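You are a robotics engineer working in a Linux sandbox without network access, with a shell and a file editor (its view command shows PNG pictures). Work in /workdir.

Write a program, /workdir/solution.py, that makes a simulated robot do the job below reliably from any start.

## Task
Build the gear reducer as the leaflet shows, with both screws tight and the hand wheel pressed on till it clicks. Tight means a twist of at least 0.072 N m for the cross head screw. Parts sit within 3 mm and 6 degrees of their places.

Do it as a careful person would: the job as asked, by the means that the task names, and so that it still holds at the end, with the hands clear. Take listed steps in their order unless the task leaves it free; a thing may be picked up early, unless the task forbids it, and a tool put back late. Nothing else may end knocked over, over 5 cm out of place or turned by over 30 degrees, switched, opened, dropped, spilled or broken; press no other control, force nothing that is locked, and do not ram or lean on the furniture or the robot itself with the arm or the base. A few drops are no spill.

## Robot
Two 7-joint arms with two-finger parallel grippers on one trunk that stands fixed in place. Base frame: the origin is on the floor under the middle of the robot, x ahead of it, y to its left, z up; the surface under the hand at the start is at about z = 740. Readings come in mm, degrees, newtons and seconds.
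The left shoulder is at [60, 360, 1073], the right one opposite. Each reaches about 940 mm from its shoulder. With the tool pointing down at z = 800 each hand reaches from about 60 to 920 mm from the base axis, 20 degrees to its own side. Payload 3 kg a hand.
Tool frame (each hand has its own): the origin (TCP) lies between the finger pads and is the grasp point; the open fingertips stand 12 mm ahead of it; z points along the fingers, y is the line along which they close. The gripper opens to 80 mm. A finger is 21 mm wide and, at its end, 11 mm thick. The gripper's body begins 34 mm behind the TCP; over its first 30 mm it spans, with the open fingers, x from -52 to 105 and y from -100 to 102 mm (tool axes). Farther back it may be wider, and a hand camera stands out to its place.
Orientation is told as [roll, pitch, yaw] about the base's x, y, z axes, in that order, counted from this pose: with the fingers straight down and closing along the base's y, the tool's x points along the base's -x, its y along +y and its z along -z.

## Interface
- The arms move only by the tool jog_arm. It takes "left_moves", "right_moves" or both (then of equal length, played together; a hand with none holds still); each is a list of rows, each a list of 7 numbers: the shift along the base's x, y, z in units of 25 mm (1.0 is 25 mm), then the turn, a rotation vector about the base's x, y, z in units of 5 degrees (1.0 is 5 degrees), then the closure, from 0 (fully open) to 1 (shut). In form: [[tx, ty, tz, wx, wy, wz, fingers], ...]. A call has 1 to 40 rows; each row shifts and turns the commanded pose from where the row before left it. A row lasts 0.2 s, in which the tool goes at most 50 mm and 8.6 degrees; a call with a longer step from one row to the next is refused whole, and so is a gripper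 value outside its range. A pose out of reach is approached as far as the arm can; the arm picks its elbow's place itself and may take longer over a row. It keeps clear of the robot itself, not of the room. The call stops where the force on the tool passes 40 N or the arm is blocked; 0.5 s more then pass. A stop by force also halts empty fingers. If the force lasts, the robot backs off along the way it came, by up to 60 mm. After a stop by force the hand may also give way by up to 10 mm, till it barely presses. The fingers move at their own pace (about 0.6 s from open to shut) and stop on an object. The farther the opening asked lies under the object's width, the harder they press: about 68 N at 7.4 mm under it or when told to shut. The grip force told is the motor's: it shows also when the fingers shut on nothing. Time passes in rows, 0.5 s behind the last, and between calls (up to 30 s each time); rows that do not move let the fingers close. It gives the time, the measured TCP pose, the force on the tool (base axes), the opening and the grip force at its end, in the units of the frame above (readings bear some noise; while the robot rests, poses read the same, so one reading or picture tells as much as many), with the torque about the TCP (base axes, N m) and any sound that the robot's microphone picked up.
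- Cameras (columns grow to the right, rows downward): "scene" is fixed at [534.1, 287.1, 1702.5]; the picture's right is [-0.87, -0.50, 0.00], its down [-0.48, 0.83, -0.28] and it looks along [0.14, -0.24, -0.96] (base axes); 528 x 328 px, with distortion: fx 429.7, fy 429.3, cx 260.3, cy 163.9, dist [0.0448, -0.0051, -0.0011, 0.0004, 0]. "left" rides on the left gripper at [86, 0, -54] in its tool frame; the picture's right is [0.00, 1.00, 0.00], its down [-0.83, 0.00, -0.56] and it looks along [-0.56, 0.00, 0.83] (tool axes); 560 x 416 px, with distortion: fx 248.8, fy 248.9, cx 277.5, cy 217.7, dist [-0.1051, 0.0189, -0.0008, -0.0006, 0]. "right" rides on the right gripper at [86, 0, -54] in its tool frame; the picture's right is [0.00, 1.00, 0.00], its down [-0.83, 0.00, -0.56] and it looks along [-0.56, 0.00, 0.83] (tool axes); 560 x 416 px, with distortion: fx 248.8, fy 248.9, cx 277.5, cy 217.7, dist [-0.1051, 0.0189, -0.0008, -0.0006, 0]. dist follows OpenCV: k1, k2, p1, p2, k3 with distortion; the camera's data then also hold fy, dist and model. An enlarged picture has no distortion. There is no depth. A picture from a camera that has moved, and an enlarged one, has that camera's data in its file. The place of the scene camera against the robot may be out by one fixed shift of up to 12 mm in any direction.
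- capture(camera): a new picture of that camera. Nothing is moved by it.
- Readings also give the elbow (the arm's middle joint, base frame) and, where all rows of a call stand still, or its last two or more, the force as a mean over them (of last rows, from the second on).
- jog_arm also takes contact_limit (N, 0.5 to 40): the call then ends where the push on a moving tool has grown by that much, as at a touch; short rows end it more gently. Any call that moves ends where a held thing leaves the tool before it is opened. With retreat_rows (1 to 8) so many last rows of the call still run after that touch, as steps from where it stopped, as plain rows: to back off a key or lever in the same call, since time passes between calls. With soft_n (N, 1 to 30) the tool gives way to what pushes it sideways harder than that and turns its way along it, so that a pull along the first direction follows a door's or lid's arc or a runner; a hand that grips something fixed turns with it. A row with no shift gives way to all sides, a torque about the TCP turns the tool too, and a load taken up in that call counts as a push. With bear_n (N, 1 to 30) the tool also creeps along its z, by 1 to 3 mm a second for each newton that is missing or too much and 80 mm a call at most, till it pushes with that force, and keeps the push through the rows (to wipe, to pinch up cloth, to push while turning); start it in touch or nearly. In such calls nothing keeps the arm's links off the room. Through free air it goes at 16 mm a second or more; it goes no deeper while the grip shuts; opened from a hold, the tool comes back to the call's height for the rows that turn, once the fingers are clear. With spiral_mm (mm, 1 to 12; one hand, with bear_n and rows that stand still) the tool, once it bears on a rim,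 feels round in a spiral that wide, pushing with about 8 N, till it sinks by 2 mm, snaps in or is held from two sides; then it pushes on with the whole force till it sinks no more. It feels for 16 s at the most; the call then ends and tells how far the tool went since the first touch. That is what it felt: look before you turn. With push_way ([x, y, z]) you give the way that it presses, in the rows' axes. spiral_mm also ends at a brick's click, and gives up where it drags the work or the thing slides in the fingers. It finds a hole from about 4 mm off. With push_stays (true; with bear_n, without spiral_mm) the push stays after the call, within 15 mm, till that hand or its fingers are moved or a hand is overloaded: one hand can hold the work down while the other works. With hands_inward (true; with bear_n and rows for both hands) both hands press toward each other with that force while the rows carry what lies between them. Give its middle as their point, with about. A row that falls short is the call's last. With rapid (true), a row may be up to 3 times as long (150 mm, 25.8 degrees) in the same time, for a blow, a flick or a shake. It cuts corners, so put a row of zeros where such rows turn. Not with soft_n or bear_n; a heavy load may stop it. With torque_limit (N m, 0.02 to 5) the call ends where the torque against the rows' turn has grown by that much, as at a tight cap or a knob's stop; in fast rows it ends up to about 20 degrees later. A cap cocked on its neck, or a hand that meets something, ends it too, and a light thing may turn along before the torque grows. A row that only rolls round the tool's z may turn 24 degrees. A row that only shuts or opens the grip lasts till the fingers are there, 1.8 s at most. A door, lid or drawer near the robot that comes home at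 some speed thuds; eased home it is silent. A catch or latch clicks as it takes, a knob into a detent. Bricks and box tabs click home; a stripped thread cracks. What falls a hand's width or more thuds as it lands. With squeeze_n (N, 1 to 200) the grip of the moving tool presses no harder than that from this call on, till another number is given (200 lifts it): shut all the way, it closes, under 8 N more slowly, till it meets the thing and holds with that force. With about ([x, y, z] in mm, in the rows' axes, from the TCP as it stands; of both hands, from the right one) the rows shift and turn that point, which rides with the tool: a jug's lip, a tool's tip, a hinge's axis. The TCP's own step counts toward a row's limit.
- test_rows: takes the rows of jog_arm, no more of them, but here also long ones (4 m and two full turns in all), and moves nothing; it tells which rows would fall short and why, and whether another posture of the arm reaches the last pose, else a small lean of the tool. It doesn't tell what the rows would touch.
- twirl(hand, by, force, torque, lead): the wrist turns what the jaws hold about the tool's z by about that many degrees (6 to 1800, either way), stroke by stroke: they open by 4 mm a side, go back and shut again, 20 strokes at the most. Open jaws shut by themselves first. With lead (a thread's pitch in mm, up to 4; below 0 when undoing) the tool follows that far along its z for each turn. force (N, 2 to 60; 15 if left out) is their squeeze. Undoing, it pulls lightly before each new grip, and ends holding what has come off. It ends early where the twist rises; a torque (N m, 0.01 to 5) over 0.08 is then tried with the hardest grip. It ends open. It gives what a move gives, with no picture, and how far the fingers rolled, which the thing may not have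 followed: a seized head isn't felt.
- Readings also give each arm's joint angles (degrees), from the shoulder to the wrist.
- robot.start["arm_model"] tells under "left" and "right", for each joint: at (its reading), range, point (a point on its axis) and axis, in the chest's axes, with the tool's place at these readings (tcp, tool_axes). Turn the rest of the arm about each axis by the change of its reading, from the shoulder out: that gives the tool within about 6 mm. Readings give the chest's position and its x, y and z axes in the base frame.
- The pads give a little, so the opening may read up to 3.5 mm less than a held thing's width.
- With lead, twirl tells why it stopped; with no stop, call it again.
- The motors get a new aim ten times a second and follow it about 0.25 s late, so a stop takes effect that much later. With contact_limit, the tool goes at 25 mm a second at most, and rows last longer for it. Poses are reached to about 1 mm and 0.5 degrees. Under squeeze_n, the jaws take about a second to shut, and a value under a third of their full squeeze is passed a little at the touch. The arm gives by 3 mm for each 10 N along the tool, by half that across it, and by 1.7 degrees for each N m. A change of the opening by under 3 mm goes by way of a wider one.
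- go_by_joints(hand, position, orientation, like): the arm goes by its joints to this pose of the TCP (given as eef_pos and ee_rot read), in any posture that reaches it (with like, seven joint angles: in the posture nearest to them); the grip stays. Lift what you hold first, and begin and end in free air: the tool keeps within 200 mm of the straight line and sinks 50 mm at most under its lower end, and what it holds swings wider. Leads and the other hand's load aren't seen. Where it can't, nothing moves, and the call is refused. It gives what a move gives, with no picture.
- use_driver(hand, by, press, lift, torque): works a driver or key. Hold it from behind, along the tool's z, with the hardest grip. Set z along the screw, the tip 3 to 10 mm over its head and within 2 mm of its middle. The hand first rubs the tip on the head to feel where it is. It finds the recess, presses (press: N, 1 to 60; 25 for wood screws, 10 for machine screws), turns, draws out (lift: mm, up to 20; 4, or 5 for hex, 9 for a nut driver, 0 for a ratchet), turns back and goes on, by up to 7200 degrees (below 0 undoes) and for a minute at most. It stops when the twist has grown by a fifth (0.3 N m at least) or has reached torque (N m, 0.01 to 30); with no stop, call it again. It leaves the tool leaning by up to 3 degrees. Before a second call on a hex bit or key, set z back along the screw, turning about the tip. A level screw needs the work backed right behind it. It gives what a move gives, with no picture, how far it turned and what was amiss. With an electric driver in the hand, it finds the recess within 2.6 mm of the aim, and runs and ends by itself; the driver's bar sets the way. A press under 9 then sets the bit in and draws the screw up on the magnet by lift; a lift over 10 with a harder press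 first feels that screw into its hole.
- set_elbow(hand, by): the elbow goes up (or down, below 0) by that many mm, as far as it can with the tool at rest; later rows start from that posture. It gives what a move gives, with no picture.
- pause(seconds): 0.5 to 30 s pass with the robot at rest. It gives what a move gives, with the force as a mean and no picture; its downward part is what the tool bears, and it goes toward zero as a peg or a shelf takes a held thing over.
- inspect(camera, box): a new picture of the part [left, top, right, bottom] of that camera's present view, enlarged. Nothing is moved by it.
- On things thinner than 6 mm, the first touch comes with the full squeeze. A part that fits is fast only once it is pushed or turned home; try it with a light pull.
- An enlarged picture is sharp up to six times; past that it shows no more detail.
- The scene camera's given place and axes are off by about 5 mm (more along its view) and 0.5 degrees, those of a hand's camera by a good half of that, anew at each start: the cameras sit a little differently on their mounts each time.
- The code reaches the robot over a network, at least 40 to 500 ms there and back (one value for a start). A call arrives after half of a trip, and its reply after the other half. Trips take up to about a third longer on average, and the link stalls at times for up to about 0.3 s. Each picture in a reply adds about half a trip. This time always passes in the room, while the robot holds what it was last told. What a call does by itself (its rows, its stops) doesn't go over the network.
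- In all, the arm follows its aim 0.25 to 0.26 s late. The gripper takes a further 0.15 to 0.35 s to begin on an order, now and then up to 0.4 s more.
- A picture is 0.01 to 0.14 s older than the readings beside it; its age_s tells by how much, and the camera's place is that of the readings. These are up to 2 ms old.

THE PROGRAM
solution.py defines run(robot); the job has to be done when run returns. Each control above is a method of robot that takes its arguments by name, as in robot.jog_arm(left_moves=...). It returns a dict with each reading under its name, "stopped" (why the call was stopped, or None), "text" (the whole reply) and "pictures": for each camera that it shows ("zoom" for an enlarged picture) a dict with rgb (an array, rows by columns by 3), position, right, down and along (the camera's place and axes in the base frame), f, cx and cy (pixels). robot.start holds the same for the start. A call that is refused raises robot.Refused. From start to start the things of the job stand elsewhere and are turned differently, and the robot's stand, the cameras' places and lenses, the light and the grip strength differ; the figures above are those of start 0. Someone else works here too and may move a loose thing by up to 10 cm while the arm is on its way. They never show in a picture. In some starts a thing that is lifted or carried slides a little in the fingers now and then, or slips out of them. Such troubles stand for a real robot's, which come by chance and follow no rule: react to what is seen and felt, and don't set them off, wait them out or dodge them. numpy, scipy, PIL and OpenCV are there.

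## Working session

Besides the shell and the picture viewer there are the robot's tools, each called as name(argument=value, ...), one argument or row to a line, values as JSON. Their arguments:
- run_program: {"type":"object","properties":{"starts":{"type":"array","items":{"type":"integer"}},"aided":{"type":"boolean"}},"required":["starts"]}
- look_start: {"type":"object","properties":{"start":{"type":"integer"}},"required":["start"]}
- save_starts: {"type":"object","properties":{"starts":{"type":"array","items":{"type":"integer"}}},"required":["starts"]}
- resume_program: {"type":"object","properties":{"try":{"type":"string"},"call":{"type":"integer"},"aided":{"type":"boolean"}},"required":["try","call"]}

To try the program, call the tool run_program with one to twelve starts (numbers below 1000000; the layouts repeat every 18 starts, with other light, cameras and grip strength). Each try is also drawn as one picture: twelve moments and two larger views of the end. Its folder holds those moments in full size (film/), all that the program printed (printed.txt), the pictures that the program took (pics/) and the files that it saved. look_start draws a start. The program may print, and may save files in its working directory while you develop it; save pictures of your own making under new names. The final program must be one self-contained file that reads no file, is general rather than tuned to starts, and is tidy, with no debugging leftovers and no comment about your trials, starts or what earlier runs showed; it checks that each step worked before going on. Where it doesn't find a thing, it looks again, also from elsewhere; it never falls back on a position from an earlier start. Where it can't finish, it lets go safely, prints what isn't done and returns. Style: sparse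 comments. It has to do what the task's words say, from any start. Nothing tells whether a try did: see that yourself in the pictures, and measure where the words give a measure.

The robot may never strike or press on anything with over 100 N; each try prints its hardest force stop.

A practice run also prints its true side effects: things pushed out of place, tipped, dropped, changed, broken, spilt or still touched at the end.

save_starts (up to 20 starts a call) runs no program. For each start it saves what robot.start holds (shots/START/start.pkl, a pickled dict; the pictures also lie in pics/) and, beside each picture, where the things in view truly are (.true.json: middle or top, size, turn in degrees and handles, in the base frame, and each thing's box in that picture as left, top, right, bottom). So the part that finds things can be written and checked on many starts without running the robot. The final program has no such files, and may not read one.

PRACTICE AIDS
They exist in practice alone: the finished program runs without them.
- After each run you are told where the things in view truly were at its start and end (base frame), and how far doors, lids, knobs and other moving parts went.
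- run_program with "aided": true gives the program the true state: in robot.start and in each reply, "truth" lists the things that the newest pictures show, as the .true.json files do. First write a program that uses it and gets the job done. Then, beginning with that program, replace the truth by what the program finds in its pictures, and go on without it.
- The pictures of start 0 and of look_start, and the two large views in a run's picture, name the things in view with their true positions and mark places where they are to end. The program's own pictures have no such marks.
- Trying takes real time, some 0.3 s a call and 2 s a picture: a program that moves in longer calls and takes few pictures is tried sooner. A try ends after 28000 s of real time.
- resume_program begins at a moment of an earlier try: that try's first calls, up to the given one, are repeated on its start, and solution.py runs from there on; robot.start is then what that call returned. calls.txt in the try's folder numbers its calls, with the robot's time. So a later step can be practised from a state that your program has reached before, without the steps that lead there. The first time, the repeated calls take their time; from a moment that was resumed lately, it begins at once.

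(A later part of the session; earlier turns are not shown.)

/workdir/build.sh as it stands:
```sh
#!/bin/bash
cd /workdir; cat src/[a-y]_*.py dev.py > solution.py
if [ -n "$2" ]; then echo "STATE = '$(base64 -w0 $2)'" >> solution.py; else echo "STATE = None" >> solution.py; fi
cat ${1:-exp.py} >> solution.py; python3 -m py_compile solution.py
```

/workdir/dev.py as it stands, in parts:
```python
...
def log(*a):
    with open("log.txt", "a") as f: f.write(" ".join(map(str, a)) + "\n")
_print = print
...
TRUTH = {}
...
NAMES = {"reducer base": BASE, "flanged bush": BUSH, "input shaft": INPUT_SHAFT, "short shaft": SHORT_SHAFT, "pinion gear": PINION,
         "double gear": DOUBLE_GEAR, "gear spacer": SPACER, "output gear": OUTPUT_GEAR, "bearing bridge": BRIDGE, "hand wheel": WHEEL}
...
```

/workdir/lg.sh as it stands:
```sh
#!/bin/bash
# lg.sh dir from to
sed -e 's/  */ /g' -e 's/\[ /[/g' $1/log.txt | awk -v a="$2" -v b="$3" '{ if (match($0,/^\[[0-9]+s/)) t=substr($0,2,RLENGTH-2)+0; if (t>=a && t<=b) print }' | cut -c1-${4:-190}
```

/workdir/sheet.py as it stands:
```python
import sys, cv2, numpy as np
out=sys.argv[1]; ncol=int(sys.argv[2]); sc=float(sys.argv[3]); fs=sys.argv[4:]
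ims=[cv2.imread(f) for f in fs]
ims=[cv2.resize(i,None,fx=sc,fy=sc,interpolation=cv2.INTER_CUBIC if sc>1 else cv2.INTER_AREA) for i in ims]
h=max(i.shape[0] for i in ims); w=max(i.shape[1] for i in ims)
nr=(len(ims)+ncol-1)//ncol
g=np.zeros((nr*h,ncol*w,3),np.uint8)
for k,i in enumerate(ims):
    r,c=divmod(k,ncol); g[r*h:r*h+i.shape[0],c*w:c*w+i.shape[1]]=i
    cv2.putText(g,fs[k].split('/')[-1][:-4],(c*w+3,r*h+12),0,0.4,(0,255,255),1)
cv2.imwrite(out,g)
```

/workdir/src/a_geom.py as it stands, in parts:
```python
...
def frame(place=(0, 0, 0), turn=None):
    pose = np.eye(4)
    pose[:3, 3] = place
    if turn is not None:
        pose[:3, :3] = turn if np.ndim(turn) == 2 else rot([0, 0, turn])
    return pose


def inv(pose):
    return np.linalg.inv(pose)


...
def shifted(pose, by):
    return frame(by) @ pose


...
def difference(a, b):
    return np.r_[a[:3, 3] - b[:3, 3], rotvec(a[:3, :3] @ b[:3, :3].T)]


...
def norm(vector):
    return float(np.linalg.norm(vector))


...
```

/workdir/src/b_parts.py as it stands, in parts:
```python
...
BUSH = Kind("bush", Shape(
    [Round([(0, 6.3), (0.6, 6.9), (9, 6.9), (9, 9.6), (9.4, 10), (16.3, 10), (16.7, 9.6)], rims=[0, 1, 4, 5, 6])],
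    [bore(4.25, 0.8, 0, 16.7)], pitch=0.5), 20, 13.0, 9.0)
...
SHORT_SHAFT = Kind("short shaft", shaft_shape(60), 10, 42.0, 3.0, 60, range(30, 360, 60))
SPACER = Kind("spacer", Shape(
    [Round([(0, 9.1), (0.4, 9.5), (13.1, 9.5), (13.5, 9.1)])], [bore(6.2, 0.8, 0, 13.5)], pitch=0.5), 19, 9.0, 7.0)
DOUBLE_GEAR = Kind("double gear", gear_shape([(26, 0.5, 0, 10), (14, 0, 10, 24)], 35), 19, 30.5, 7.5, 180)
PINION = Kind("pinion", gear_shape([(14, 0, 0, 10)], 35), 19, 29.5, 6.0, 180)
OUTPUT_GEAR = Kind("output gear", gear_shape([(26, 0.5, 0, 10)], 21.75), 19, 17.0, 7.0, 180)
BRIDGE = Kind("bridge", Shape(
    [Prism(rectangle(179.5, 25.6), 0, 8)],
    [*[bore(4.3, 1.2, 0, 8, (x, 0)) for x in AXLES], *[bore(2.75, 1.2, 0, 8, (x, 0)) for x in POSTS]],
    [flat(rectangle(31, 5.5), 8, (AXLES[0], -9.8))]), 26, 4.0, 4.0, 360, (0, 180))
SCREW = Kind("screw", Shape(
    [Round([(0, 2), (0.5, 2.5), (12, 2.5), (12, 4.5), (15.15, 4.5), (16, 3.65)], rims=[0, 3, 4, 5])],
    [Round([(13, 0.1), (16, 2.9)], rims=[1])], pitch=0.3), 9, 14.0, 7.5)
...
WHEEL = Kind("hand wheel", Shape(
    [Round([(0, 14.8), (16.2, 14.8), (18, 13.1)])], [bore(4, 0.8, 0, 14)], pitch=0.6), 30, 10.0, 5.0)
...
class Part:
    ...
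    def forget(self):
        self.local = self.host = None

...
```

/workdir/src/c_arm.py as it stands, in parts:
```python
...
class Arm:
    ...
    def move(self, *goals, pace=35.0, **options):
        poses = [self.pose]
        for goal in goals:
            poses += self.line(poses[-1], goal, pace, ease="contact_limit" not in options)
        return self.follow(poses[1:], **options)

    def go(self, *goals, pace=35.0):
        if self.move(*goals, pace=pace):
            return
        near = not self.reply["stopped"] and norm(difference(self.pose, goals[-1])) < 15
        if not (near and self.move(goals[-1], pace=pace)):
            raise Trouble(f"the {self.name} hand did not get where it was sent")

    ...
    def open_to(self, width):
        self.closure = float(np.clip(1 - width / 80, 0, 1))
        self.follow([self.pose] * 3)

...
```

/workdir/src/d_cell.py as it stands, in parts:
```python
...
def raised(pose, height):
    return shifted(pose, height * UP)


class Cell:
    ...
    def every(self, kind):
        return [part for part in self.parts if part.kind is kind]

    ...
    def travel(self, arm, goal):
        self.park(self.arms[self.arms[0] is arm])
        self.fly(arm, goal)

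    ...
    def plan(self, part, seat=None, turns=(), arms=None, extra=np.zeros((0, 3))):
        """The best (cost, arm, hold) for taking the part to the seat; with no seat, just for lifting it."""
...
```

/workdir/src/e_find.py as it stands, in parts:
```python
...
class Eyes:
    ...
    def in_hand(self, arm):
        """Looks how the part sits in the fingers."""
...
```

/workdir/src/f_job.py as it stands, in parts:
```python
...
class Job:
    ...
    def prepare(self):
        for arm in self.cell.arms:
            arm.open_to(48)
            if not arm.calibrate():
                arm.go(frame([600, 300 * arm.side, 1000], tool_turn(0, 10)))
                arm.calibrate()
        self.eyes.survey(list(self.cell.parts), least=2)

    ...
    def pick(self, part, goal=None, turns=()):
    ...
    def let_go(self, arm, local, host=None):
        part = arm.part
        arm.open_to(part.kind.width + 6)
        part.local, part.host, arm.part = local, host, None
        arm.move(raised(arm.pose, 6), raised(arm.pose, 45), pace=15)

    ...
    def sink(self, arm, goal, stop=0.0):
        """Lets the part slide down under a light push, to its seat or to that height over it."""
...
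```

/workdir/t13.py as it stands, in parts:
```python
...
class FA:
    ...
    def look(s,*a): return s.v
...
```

```bash
cd /workdir && ./lg.sh runs/026_start4 195 245 140 | grep -v "^ "; ./lg.sh runs/026_start8 560 570 140 | head -5;  ./lg.sh runs/026_start2 520 560 140 | head; ./lg.sh runs/026_start5 530 600 150 | grep -v "^ <\|blob"
```

```text
[201s #88] blob bush 0.70 [617. -296.38] 67.34
[201s #89] n025 identify bush 0.24 0.11 [618.86 -299.09 739.39] 0.00
[201s #89] blob bush 0.98 [690.79 -330.51] 77.19
[201s #90] n026 identify bush 0.24 0.14 [690.19 -331.16 739.74] 0.00
[210s #93] blob bush 0.19 [689.86 319.46] 89.69
[210s #94] n027 identify bush 0.57 0.62 [689.36 319.18 736.36] -0.77
[217s #96] n028 locate bush 0.33 0.21 [-0.34 4.57 -0.12 0.09 -0.01 0. ]
!!!!! Trying again: the bush is not where it was.
[228s #100] blob bush 0.86 [615.49 -297.91] 65.57
[228s #101] n029 identify bush 0.23 0.11 [616.39 -301.02 739.46] 0.01
[228s #101] blob bush 0.97 [689.52 -332.02] 79.41
[228s #102] n030 identify bush 0.24 0.14 [688.53 -333.28 740.04] 0.00
[237s #105] blob bush 0.17 [689.43 319.17] 2.53
[237s #106] n031 identify bush 0.57 0.63 [689.12 319. 736.42] -0.04
[243s #108] n032 locate bush 0.34 0.22 [1.51 3.94 -0.14 0.07 0.02 0.02]
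!!!!! Trying again: the bush is not where it was.
[567s #233] blob bridge 0.29 [722.21 2.19] 94.60
[567s #234] n072 identify bridge 0.68 0.90 [725.93 3.27 739.41] -85.44
!!!!! Trying again: there is no way to take the bridge to its place.
!!!!! Trying again: there is no way to take the bridge to its place.
!!!!! Trying again: there is no way to take the bridge to its place.
[522s #201] blob bridge 0.20 [782.24 -119.12] 90.96
[522s #202] n067 identify bridge 0.69 0.93 [786.89 -120.03 741.31] -89.08
[530s #204] n068 locate bridge 0.62 0.91 [-1.11 0.17 0.48 0.11 0.04 -0.19]
[532s #205] pick bridge right 7.28 (np.float64(90.73203964483284), array([0.11, 0.04, -0. ])) 38.38 [18. 0. 13.]
[538s #208] gripped 25.10 [0.3 0.3 0.3]
[543s #211] n069 in hand bridge 0.59 0.91 [0.03 -0.12 -0.03 -0.16 -0.26 -0.01]
[543s #212] n070 base 0.37 0.68 [-0.74 1.22 -0.24 0.26 0.32 -0.04]
[558s #215] bear 5 [1.59 -0.76 -2.02 0.19 0.24 0.03] [-1.2 -1.1 4.4]
[530s #212] pick screw left 6.59 (np.float64(-3.812373353559683), array([-0.01, 0.14, 0. ])) 18.70 [0. 0. 21.5]
[535s #215] gripped 7.70 [-0.2 1.3 -0.1]
[540s #218] n071 in hand screw 0.38 0.89 [1.11 0.03 0.34 -0.78 -0.48 -0.01]
[540s #219] n072 base 0.41 0.72 [-1.18 -0.27 -0.59 0.64 -0.64 0.1 ]
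[553s #221] bear 5 [-0.69 2.35 2.11 0.24 -0.16 0.04] [0.3 0.1 3.5]
[557s #224] n073 base 0.44 0.69 [2.74 2.1 -0.17 0.78 -0.86 0.1 ]
[557s #224] n074 lift screw 0.17 0.65 6.00 [0.04 -0.06 5.47 0.84 0.03 0.47]
 truth reducer base [657.0, 81.0, 769.0] foot/top [740.0, 799.0] yaw -60.0 tilt 0
 truth cross head screw [621.0, 146.0, 810.0] foot/top [801.0, 818.0] yaw -114.0 tilt 68
!!!!! Trying again: the screw stands too high.
[568s #226] n075 locate screw 0.27 0.56 [3.57 -2.96 -0.12 0.03 0.06 0. ]
[570s #227] pick screw left 7.87 (np.float64(-18.889547061010283), array([0.03, 0.06, -0. ])) 206.28 [0. 0. 21.5]
[575s #230] gripped 0.00 [-0.1 -0.1 2.2]
!!!!! Trying again: the fingers missed the screw.
[582s #234] n076 locate screw 0.28 0.56 [-3. -0.13 -0.15 -0.01 0.05 0.03]
[584s #235] pick screw left 7.97 (np.float64(-18.863006928978773), array([0.02, 0.11, -0. ])) 208.82 [0. 0. 21.5]
[589s #238] gripped 2.90 [-0.4 -0.5 0.5]
!!!!! Trying again: the fingers missed the screw.
[596s #242] n077 locate screw 0.25 0.39 [-9.38 5.59 -0.22 0.02 0.04 0. ]
!!!!! Trying again: the screw is not where it was.
```

```bash
cd /workdir && python3 sheet.py /tmp/s.png 3 0.9 runs/026_start4/n028.jpg runs/026_start5/n071.jpg runs/026_start5/n072.jpg runs/026_start5/n073.jpg runs/026_start5/n074.jpg runs/026_start8/n072.jpg; ./lg.sh runs/026_start2 556 1105 170 | grep -v "blob" | cut -c1-260 | head -70
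```

```text
[558s #215] bear 5 [1.59 -0.76 -2.02 0.19 0.24 0.03] [-1.2 -1.1 4.4]
[563s #218] n071 base 0.47 0.72 [0.06 0.57 0. 0.15 0.73 0.25]
[563s #218] n072 lift bridge 0.66 0.89 0.00 [0.54 -0.62 0.16 -0.26 -0.18 0.01]
 truth reducer base [652.0, 53.0, 769.0] foot/top [740.0, 799.0] yaw -69.0 tilt 0
 truth bearing bridge [653.0, 53.0, 803.0] foot/top [799.0, 807.0] yaw -69.0 tilt 0
[563s #218] ===== a screw
[581s #221] n073 locate screw 0.58 0.94 [-1.37 -2.12 0.09 -0.01 0.22 0. ]
[583s #222] pick screw left 6.22 (np.float64(1.0720817011975532), array([-0.01, 0.22, 0. ])) 57.75 [0. 0. 21.5]
[589s #225] gripped 8.00 [0.4 0. 0.1]
[594s #228] n074 in hand screw 0.38 0.91 [-0.07 0.06 -0.12 -0.25 -0.76 0. ]
[594s #229] n075 base 0.48 0.86 [-1.83 -0.4 -1.67 -0.1 0.71 -0.12]
[607s #231] bear 5 [0.74 -0.2 -5.1 0.15 -0.33 -0.01] [1.1 -0.5 3.8]
[610s #234] n076 base 0.50 0.87 [-0.43 0.19 0.46 -0.18 0.38 -0.04]
[610s #234] n077 lift screw 0.57 0.89 0.00 [-0.01 -0.18 -0.48 0.6 0.48 -0.2 ]
 truth reducer base [652.0, 53.0, 769.0] foot/top [740.0, 799.0] yaw -69.0 tilt 0
 truth cross head screw [623.0, 127.0, 806.0] foot/top [798.0, 814.0] yaw -109.0 tilt 0
[610s #234] ===== tightening a screw
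[621s #236] n078 base 0.49 0.90 [0.36 -0.77 -0.93 0. 0.23 0.08]
 <twirl #239> fingers rolled: 1080.0 | strokes: 7
[696s #239] twirled [-4.31 2.36 1.89 -0.53 -0.44 177.66] 14.60 None
 <twirl #241> fingers rolled: 360.0 | strokes: 5
[743s #241] twirled [-1.31 1.56 1.89 0. 0. -5.64] 15.00 None
 <twirl #243> fingers rolled: 360.0 | strokes: 5
[779s #243] twirled [-2.01 2.96 0.89 -0.62 0.12 174.36] 14.10 None
 <twirl #245> fingers rolled: 45.0 | strokes: 3 | stopped: the twist at the wrist rose to the torque asked for
 at [622.9, 128.9, 819.4] [0.4, -0.2, -78.3] F [-0.4, 0.3, 0.4] T [-0.01, 0.03, 0.01] 14.3
[808s #245] twirled [-1.01 2.06 0.29 0.11 -0.45 -55.84] 14.30 the twist at the wrist rose to the torque asked for
[809s #247] n079 base 0.27 0.59 [1.18 4.59 0.02 -0.14 0.59 1.86]
[809s #247] n080 lift screw 0.58 0.86 0.00 [-0.29 -0.16 -0.47 0.94 -0.56 -0.27]
 truth reducer base [654.0, 56.0, 769.0] foot/top [740.0, 799.0] yaw -67.0 tilt 0
 truth cross head screw [623.0, 130.0, 803.0] foot/top [795.0, 811.0] yaw -141.0 tilt 0
[809s #247] ===== a screw
[824s #249] n081 locate screw 0.52 0.85 [-2.69 -1.42 -0.63 0.21 0.14 0.02]
[829s #250] pick screw left 15.01 (np.float64(-108.90841514034533), array([0.21, 0.14, -0. ])) 47.78 [0. 0. 21.5]
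[835s #253] gripped 7.40 [-0.2 -0.8 0.3]
[840s #256] n082 in hand screw 0.47 0.93 [-1.21 0.06 -1. 0.44 -0.5 0.01]
[840s #257] n083 base 0.37 0.71 [2.82 0.13 0.27 0.47 -0.65 1.87]
[849s #259] bear 5 [-0.96 -0.19 -3.52 -0.11 0. -0.28] [0.8 -0.2 4.8]
[853s #262] n084 base 0.45 0.71 [0.79 0.24 1.56 0.45 -0.71 0.21]
[853s #262] n085 lift screw 0.51 0.92 1.50 [-0.05 0.03 0.29 0.14 0.23 0.13]
 truth reducer base [654.0, 56.0, 769.0] foot/top [740.0, 799.0] yaw -67.0 tilt 0
 truth cross head screw [691.0, -15.0, 807.0] foot/top [799.0, 815.0] yaw -107.0 tilt 0
[853s #262] ===== tightening a screw
[863s #264] n086 base 0.49 0.65 [0.08 0.4 -0.42 0.43 -0.07 0.08]
 <twirl #267> fingers rolled: 1080.0 | strokes: 7
[932s #267] twirled [-1.43 0.53 3.52 -0.87 -1.11 178.3 ] 14.70 None
 <twirl #269> fingers rolled: 360.0 | strokes: 3
[962s #269] twirled [-2.33 -0.67 1.42 -1.4 -0.79 178.4 ] 15.90 None
 <twirl #271> fingers rolled: 360.0 | strokes: 3
[991s #271] twirled [-1.13 1.13 1.52 -1.48 -0.91 177.7 ] 16.00 None
 <twirl #273> fingers rolled: 360.0 | strokes: 3
[1019s #273] twirled [-0.73 1.73 3.92 -1.84 -0.31 177.7 ] 15.80 None
 <twirl #275> fingers rolled: 360.0 | strokes: 3
[1048s #275] twirled [0.47 1.03 0.92 -2.04 -0.91 177. ] 15.50 None
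 <twirl #277> fingers rolled: 360.0 | strokes: 3
[1079s #277] twirled [0.77 0.73 3.32 -1.74 -0.73 177. ] 14.50 None
 <twirl #279> heard: thud | fingers rolled: 30.0 | strokes: 1 | stopped: the grip shut on nothing
 at [690.2, -14.5, 822.3] [1.2, 0.2, -64.2] F [-0.2, 0.8, -0.1] T [0.01, 0.04, 0.01] 0.1
[1100s #279] twirled [-0.73 1.63 2.52 0.97 -0.76 -33.4 ] 0.10 the grip shut on nothing
[1101s #281] n087 base 0.04 0.17 [2.47 -4.04 -1.22 0. 0.02 -0.37]
!!!!! Trying again: the base is not where it was.
!!!!! Trying again: the base is nowhere to be seen.
!!!!! Trying again: the base is nowhere to be seen.
!!!!! Trying again: the base is nowhere to be seen.
!!!!! Trying again: the base is nowhere to be seen.
!!!!! Trying again: the base is nowhere to be seen.
!!!!! Trying again: the base is nowhere to be seen.
!!!!! Stopped: the base is nowhere to be seen. Not done: tightening a screw, the hand wheel.
```

View /tmp/s.png

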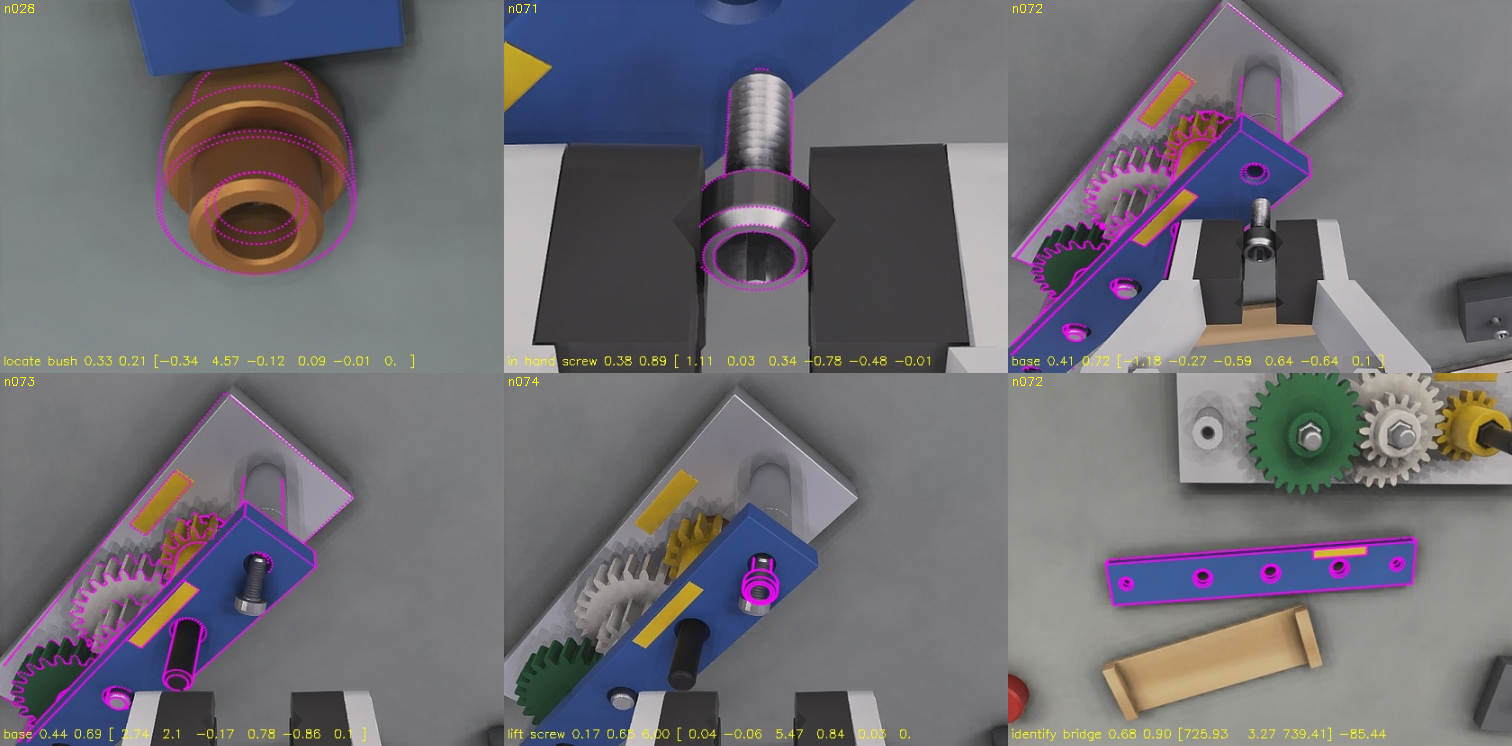

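```bash
cd /workdir && for s in 0 6 9 16; do echo "== $s"; ./lg.sh runs/026_start$s 520 1300 150 | grep "twirl\|truth\|lift screw\|!!!\|bear" | grep -v "gear\|bridge" | sed -e 's/reducer //; s/foot.top//; s/fingers rolled/rolled/; s/the twist at the wrist.*/TIGHT/; s/cross head //' | awk '/<twirl/{printf "%s ",$0; next} {print}' | cut -c1-150; done | head -120
```

```text
== 0
[548s #215] bear 5 [0.4 1.1 -4.17 -0.22 -0.14 -0.01] [1. -1.7 3.9]
[551s #218] n075 lift screw 0.56 0.71 1.50 [0.21 0.35 0.12 -0.63 0.99 -0.34]
 truth base [663.0, 53.0, 769.0]  [740.0, 799.0] yaw -67.0 tilt 0
 truth screw [632.0, 127.0, 806.0]  [798.0, 814.0] yaw -107.0 tilt 0
 <twirl #223> rolled: 870.0 | strokes: 7 [640s #223] twirled [-2.38 0.74 0.96 -0.19 0.32 -111.66] 15.40 None
 <twirl #225> rolled: 360.0 | strokes: 4 [670s #225] twirled [-0.98 1.74 0.46 -0.53 0.26 -113.16] 14.10 None
 <twirl #227> rolled: 227.0 | strokes: 7 | stopped: TIGHT [721s #227] twirled [0.22 1.04 0.06 -0.14 0.06 177.74] 15.10 TIGHT
[723s #229] n078 lift screw 0.51 0.84 0.00 [0.17 0.37 -0.71 -1.02 0.82 -0.16]
 truth base [663.0, 53.0, 769.0]  [740.0, 799.0] yaw -67.0 tilt 0
 truth screw [632.0, 127.0, 803.0]  [795.0, 811.0] yaw -140.0 tilt 0
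[757s #241] bear 5 [0.96 0.26 -2.5 0.16 0.07 0.08] [-0.2 -1.3 4.7]
[761s #244] n083 lift screw 0.51 0.81 1.50 [-0.2 0.13 1.06 -0.06 -0.28 0.03]
 truth base [664.0, 53.0, 769.0]  [740.0, 799.0] yaw -67.0 tilt 0
 truth screw [695.0, -20.0, 806.0]  [798.0, 814.0] yaw -110.0 tilt 0
 <twirl #249> rolled: 1080.0 | strokes: 7 [841s #249] twirled [-2.06 0.84 0.59 0.5 -0.67 178.35] 15.20 None
 <twirl #251> rolled: 360.0 | strokes: 5 [887s #251] twirled [-1.56 0.64 2.19 0.12 0.16 -10.75] 14.20 None
 <twirl #253> rolled: 130.0 | strokes: 3 | stopped: TIGHT [906s #253] twirled [-0.86 1.34 1.09 -0.03 0.45 -83.75] 14.90 TIGHT
[907s #255] n086 lift screw 0.56 0.77 1.50 [-0.25 0.11 0.64 -0.28 -0.72 -0.06]
 truth base [664.0, 54.0, 769.0]  [740.0, 799.0] yaw -67.0 tilt 0
 truth screw [695.0, -20.0, 803.0]  [795.0, 811.0] yaw -136.0 tilt 0
[945s #268] bear 5 [0.45 0.88 0.14 0.28 0.11 -0.07] [-1.7 0.2 5.3]
 truth base [664.0, 54.0, 769.0]  [740.0, 799.0] yaw -67.0 tilt 0
 truth hand wheel [645.0, 96.0, 823.0]  [814.0, 832.0] yaw -16.0 tilt 0
!!!!! The is built.
== 6
[523s #201] bear 5 [0.33 1.39 -2.31 -0.27 0.1 0.01] [-1.2 -0.7 5. ]
 truth base [643.0, 17.0, 769.0]  [740.0, 799.0] yaw -96.0 tilt 0
[571s #217] bear 5 [-0.59 -0.08 -5.21 -0.21 -0.03 0.14] [1.3 -0.7 3. ]
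[574s #218] bear 5 [-0.59 -0.08 -5.31 0.07 -0.18 0.04] [0.6 0.9 5.3]
[577s #221] n074 lift screw 0.56 0.84 1.50 [0.08 -0.03 0.06 0.52 0.74 -0.16]
 truth base [643.0, 17.0, 769.0]  [740.0, 799.0] yaw -96.0 tilt 0
 truth screw [651.0, 97.0, 806.0]  [798.0, 814.0] yaw -135.0 tilt 0
 <twirl #226> rolled: 1080.0 | strokes: 7 [658s #226] twirled [-4.79 2.13 -0.01 -0.1 -1.33 178.41] 15.30 None
 <twirl #228> rolled: 0.0 | strokes: 0 | stopped: the jaws are shut, and hold nothing [663s #228] twirled [-0.39 -1.17 2.19 0.1 -0.9 178.21] 0.00 the 
 <twirl #230> rolled: 0.0 | strokes: 0 | stopped: the jaws are shut, and hold nothing [667s #230] twirled [-0.09 1.63 2.39 0.02 -0.7 178.21] 0.00 the 
 <twirl #232> rolled: 0.0 | strokes: 0 | stopped: the jaws are shut, and hold nothing [671s #232] twirled [0.41 0.13 0.99 0.16 -0.76 178.31] 0.00 the 
 <twirl #234> rolled: 0.0 | strokes: 0 | stopped: the jaws are shut, and hold nothing [676s #234] twirled [-0.79 0.63 2.29 0.16 -0.76 178.31] 0.00 the
 <twirl #236> rolled: 0.0 | strokes: 0 | stopped: the jaws are shut, and hold nothing [680s #236] twirled [0.91 -1.57 2.69 0.16 -0.76 178.31] 0.00 the
 <twirl #238> rolled: 0.0 | strokes: 0 | stopped: the jaws are shut, and hold nothing [685s #238] twirled [-1.09 1.53 2.59 0.16 -0.76 178.31] 0.00 the
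[686s #240] n077 lift screw 0.56 0.92 0.00 [0.01 -0.04 -0.17 0.18 0.3 0.02]
 truth base [642.0, 18.0, 769.0]  [740.0, 799.0] yaw -94.0 tilt 0
 truth screw [648.0, 98.0, 804.0]  [796.0, 812.0] yaw -141.0 tilt 0
!!!!! Trying again: the screw is not tight.
 <twirl #245> rolled: 0.0 | strokes: 0 | stopped: the jaws are shut, and hold nothing [712s #245] twirled [-1.31 -1.2 3.49 0. 0. 0.08] 0.00 the jaws a
 <twirl #247> stops so far: 1, the hardest at 40 N | stopped: the force on the tool passed its limit at 40 N (the readings are from after the stop); t
 <twirl #249> stops so far: 1, the hardest at 40 N | rolled: 323.0 | strokes: 5 | stopped: TIGHT [757s #249] twirled [-0.01 1. 0.59 0.16 0.19 -85.82] 
[759s #251] n080 lift screw 0.58 0.85 0.00 [-0.11 0.03 -0.6 -0.06 -0.05 -0.02]
 truth base [640.0, 20.0, 769.0]  [740.0, 799.0] yaw -94.0 tilt 0
 truth screw [646.0, 100.0, 803.0]  [795.0, 811.0] yaw -170.0 tilt 0
[795s #263] bear 5 [-0.3 -0.05 -3.44 -0.23 0.28 0.24] [0.8 0.2 5.6]
[799s #266] n085 lift screw 0.44 0.83 0.00 [-0.69 0.14 -0.3 0.09 -1.51 -0.27]
 truth base [641.0, 20.0, 769.0]  [740.0, 799.0] yaw -94.0 tilt 0
 truth screw [635.0, -60.0, 806.0]  [798.0, 814.0] yaw -143.0 tilt 0
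 <twirl #271> stops so far: 1, the hardest at 40 N | rolled: 1080.0 | strokes: 7 [876s #271] twirled [-4.53 1.28 1.08 -0.47 -0.62 177.59] 14.30 None
 <twirl #273> stops so far: 1, the hardest at 40 N | rolled: 360.0 | strokes: 3 [904s #273] twirled [-0.83 -1.22 0.08 -0.92 0.32 176.99] 14.10 None
 <twirl #275> stops so far: 1, the hardest at 40 N | rolled: 360.0 | strokes: 3 [936s #275] twirled [-4.03 1.08 -0.02 -1.53 0.8 176.39] 14.30 None
 <twirl #277> stops so far: 1, the hardest at 40 N | rolled: 0.0 | strokes: 0 | stopped: the jaws are shut, and hold nothing [941s #277] twirled [-0.3
 <twirl #279> stops so far: 1, the hardest at 40 N | rolled: 360.0 | strokes: 3 [970s #279] twirled [-2.63 0.88 0.78 -1.95 0.75 175.79] 13.30 None
 <twirl #281> stops so far: 1, the hardest at 40 N | rolled: 0.0 | strokes: 0 | stopped: the grip shut on nothing [974s #281] twirled [0.47 0.88 3.18 
 <twirl #283> stops so far: 1, the hardest at 40 N | rolled: 0.0 | strokes: 0 | stopped: the grip shut on nothing [977s #283] twirled [-0.23 -0.42 2.2
[979s #285] n088 lift screw 0.60 0.87 1.50 [-0.03 0.07 0.72 -0.55 -0.57 -0.08]
 truth base [644.0, 20.0, 769.0]  [740.0, 799.0] yaw -96.0 tilt 0
 truth screw [635.0, -59.0, 803.0]  [795.0, 811.0] yaw -172.0 tilt 0
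!!!!! Trying again: the screw is not tight.
 <twirl #290> stops so far: 1, the hardest at 40 N | rolled: 0.0 | strokes: 0 | stopped: the grip shut on nothing [1003s #290] twirled [0.54 0.61 3.89
 <twirl #292> stops so far: 1, the hardest at 40 N | rolled: 0.0 | strokes: 0 | stopped: the grip shut on nothing [1008s #292] twirled [-0.86 -0.19 5.
 <twirl #294> stops so far: 1, the hardest at 40 N | rolled: 288.0 | strokes: 4 | stopped: TIGHT [1039s #294] twirled [-0.16 -0.09 1.89 0.48 0.09 -114
[1041s #296] n091 lift screw 0.59 0.90 1.50 [-0.2 0.27 0.58 -0.4 -0.57 0.05]
 truth base [645.0, 20.0, 769.0]  [740.0, 799.0] yaw -97.0 tilt 0
 truth screw [635.0, -60.0, 803.0]  [795.0, 811.0] yaw -176.0 tilt 0
[1081s #309] bear 5 [-0.34 1.02 1.88 0.36 -0.47 -0.13] [-1.2 0.6 5. ]
 truth base [645.0, 20.0, 769.0]  [740.0, 799.0] yaw -97.0 tilt 0
 truth hand wheel [651.0, 65.0, 823.0]  [814.0, 832.0] yaw -81.0 tilt 0
!!!!! The is built.
== 9
[532s #195] bear 5 [1.95 0.71 -1.2 0. 0.04 -5.11] [0. 0.4 3.3]
 truth base [638.0, 49.0, 769.0]  [740.0, 799.0] yaw -127.0 tilt 0
[583s #212] bear 5 [0.2 -0.36 -0.49 -0.39 -0.12 -0.07] [-0.7 1. 4.9]
 truth base [638.0, 48.0, 769.0]  [740.0, 799.0] yaw -127.0 tilt 0
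[629s #227] bear 5 [0.07 0.61 -5.34 0.19 -0.38 -0.26] [0.3 0.5 4. ]
[634s #230] n076 lift screw 0.53 0.88 1.50 [-0.04 0.46 0.26 -1.12 0.19 0.46]
 truth base [638.0, 47.0, 769.0]  [740.0, 799.0] yaw -127.0 tilt 0
 truth screw [686.0, 111.0, 806.0]  [798.0, 814.0] yaw -85.0 tilt 0
 <twirl #235> rolled: 1080.0 | strokes: 7 [712s #235] twirled [-1.55 1.37 1.39 1.15 -0.48 178.14] 15.40 None
 <twirl #237> rolled: 360.0 | strokes: 3 [742s #237] twirled [-1.75 1.37 1.49 0.96 -0.91 177.64] 14.10 None
 <twirl #239> rolled: 360.0 | strokes: 3 [771s #239] twirled [-0.55 2.67 1.49 0.81 -0.85 176.94] 14.10 None
 <twirl #241> rolled: 360.0 | strokes: 5 [814s #241] twirled [2.05 -0.03 1.99 0.14 0.98 -21.15] 13.90 None
 <twirl #243> rolled: 360.0 | strokes: 7 [860s #243] twirled [1.65 -0.73 0.89 -0.11 1.51 -22.15] 14.50 None
 <twirl #245> rolled: 0.0 | strokes: 0 | stopped: the grip shut on nothing [863s #245] twirled [1.35 0.37 3.69 -0.11 1.51 -22.15] 0.00 the grip shut o
 <twirl #247> rolled: 360.0 | strokes: 8 [930s #247] twirled [3.05 -2.93 1.59 -0.18 1.78 -54.04] 14.10 None
[932s #249] n079 lift screw 0.54 0.81 0.00 [0.44 0.02 -0.41 0.27 1.39 0.41]
 truth base [637.0, 48.0, 769.0]  [740.0, 799.0] yaw -131.0 tilt 0
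 truth screw [690.0, 108.0, 803.0]  [795.0, 811.0] yaw 81.0 tilt 0
!!!!! Trying again: the screw is not tight.
 <twirl #254> rolled: 0.0 | strokes: 0 | stopped: the jaws are shut, and hold nothing [956s #254] twirled [-0.08 1.37 4.28 0.09 -0.04 0.12] 0.00 the j
 <twirl #256> rolled: 0.0 | strokes: 0 | stopped: the jaws are shut, and hold nothing [962s #256] twirled [-1.58 0.77 3.18 -0.15 0.17 0.12] 0.10 the j
 <twirl #258> rolled: 0.0 | strokes: 0 | stopped: the jaws are shut, and hold nothing [967s #258] twirled [2.82 -0.03 4.38 -0.17 -0.15 -0.08] 0.10 the
 <twirl #260> rolled: 2.0 | strokes: 2 | stopped: TIGHT [982s #260] twirled [-1.58 -0.23 1.48 0.03 -0.14 -20.18] 14.70 TIGHT
[984s #262] n082 lift screw 0.56 0.79 0.00 [0.2 0.16 -0.56 -0.4 0.84 0.55]
 truth base [637.0, 47.0, 769.0]  [740.0, 799.0] yaw -131.0 tilt 0
 truth screw [689.0, 107.0, 803.0]  [795.0, 811.0] yaw 80.0 tilt 0
[1018s #274] bear 5 [-1.16 0.88 -2.93 -0.04 0.01 0.27] [0.8 -0.6 2.5]
[1021s #275] bear 5 [-1.16 0.88 -2.93 0.06 0.02 0.27] [-1.3 1.8 4.9]
[1025s #278] n087 lift screw 0.52 0.76 0.00 [-0.02 -0.01 -0.77 0.15 0.29 0.01]
 truth base [637.0, 46.0, 769.0]  [740.0, 799.0] yaw -131.0 tilt 0
 truth screw [584.0, -14.0, 806.0]  [798.0, 814.0] yaw -110.0 tilt 0
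 <twirl #283> rolled: 1080.0 | strokes: 7 [1107s #283] twirled [-4.17 2.63 2.03 0.06 -0.44 178.21] 14.30 None
 <twirl #285> rolled: 360.0 | strokes: 3 [1136s #285] twirled [-2.77 4.43 0.93 -0.68 -0.65 177.71] 14.30 None
 <twirl #287> rolled: 64.0 | strokes: 2 | stopped: TIGHT [1170s #287] twirled [-3.77 -0.77 0.13 0.21 -0.4 -80.89] 14.20 TIGHT
[1172s #289] n090 lift screw 0.55 0.85 0.00 [-0.31 0.11 -0.79 -0.33 -0.7 -0.27]
 truth base [636.0, 47.0, 769.0]  [740.0, 799.0] yaw -132.0 tilt 0
 truth screw [582.0, -13.0, 803.0]  [795.0, 811.0] yaw -142.0 tilt 0
[1210s #302] bear 5 [-0.58 0.19 -0.43 0.21 -0.1 -0.14] [0.3 0. 5.1]
 truth base [636.0, 47.0, 769.0]  [740.0, 799.0] yaw -132.0 tilt 0
 truth hand wheel [666.0, 81.0, 823.0]  [814.0, 832.0] yaw -44.0 tilt 0
!!!!! The is built.
== 16
 truth base [710.0, 43.0, 769.0]  [740.0, 799.0] yaw -80.0 tilt 0
[596s #239] bear 5 [-0.04 -0.64 0.65 -0.02 0.15 -0.29] [1.5 -1.2 2.6]
```

```bash
cd /workdir && ls runs/026_start2/film; python3 sheet.py /tmp/s.png 3 0.9 runs/026_start2/n084.jpg runs/026_start2/n085.jpg runs/026_start2/n086.jpg runs/026_start2/n087.jpg runs/026_start2/film/09* runs/026_start2/film/10*
```

```text
00_0s.png
01_39s.png
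02_96s.png
03_148s.png
04_209s.png
05_293s.png
06_380s.png
07_553s.png
08_851s.png
09_1106s.png
10_1294s.png
11_1501s.png
```

View /tmp/s.png

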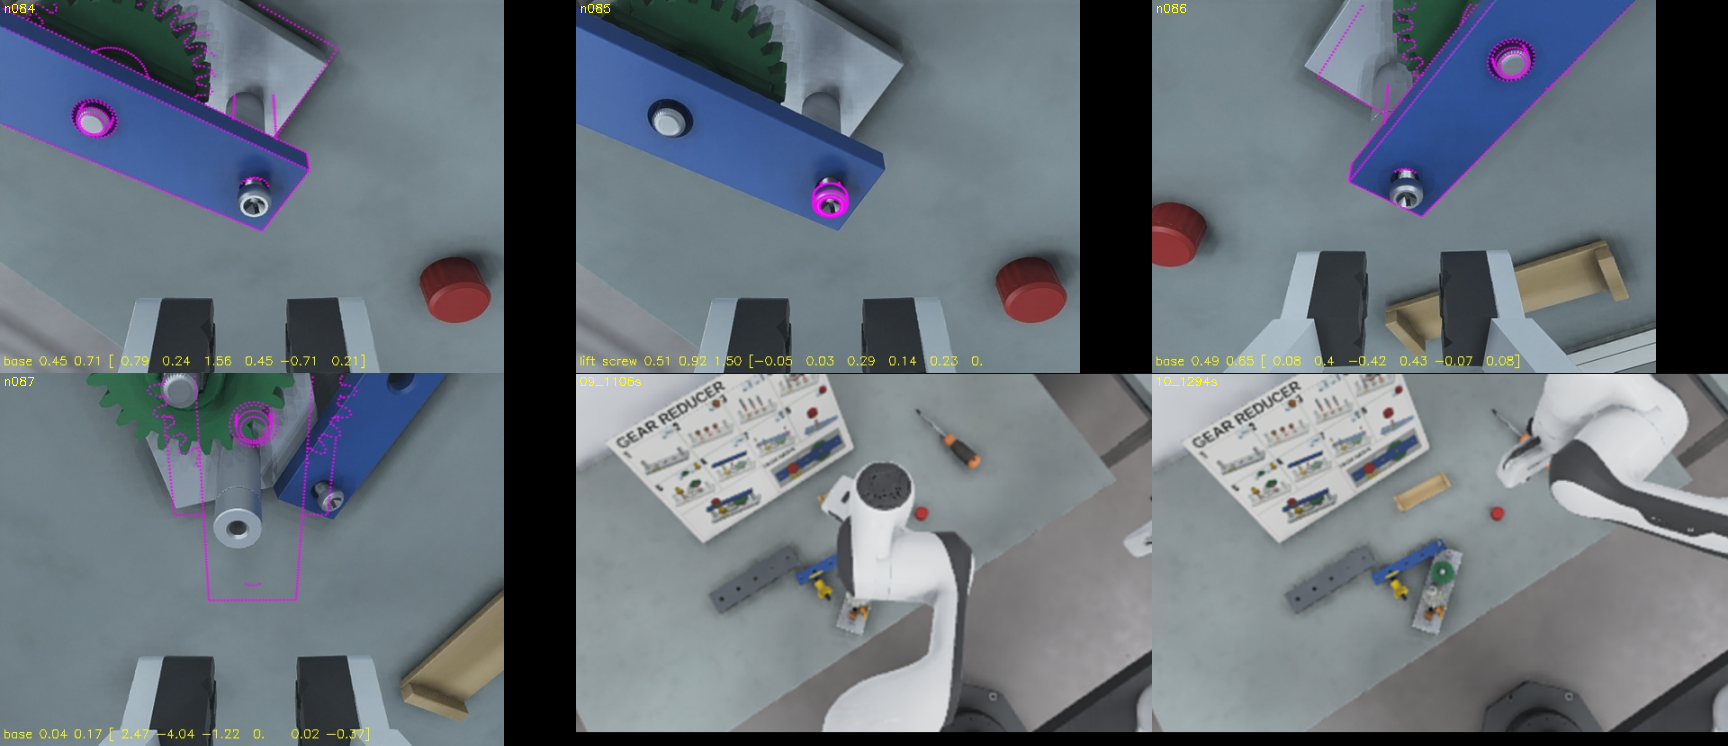

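```bash
cd /workdir && cat > exp1.py <<'E'
def _run(robot):
    job = Job(robot); cell = job.cell
    job.prepare()
    rng = np.random.default_rng(int(abs(robot.start["right_eef_pos"][0] * 10 + robot.start["left_eef_pos"][1] * 1000)))
    kinds = (SPACER, WHEEL, PINION, OUTPUT_GEAR, DOUBLE_GEAR, SHORT_SHAFT, SCREW, BUSH, BRIDGE)
    order = [cell.every(kinds[i])[0] for i in np.r_[rng.permutation(9), rng.permutation(9)]]
    shut = Arm.shut
    out = []
    for part in order:
        if not part.known: continue
        force = int(rng.choice([40, 200]))
        Arm.shut = lambda self, f: shut(self, force)
        if cell.plan(part)[0] > 25: continue
        local, host = part.local, part.host
        try:
            arm = job.pick(part)
            tool = raised(arm.pose, -22); h0 = arm.hold
            job.eyes.in_hand(arm); h1 = arm.hold
            cell.travel(arm, shifted(tool, [-50 if tool[0, 3] > 680 else 20, 110 * arm.side, 90]))
            cell.travel(arm, raised(tool, 20))
            job.eyes.in_hand(arm)
            d = difference(inv(arm.hold) @ frame(part.kind.grip), inv(h1) @ frame(part.kind.grip))
            log("SLIDE", part.kind.name, force, d)
            out.append(f"{part.kind.name[:3]}{force}" + ("" if norm(d[:3]) < 1 and norm(d[3:5]) < 2 else f"~{d[2]:.1f}"))
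            arm.go(raised(tool, 13), pace=5)
            if host is None: arm.go(raised(tool, 2), pace=4)
            job.sink(arm, tool)
            job.let_go(arm, local, host)
        except Trouble as t:
            out.append(f"{part.kind.name[:3]}{force}!!")
            log("TROUBLE", part.kind.name, force, t)
            for arm in cell.arms:
                if arm.part is part:
                    arm.open_to(40); arm.part = None
                    arm.move(raised(arm.pose, 60)); arm.look()
            for x in TRUTH.get("now", []):
                if NAMES.get(x["name"]) is part.kind: log("      truth", x["name"], x["centre"], x["foot_top_z"], "tilt", x["tilt"])
            part.forget()
    _print(" ".join(out))
E
./build.sh exp1.py
```

```text
(no output)
```

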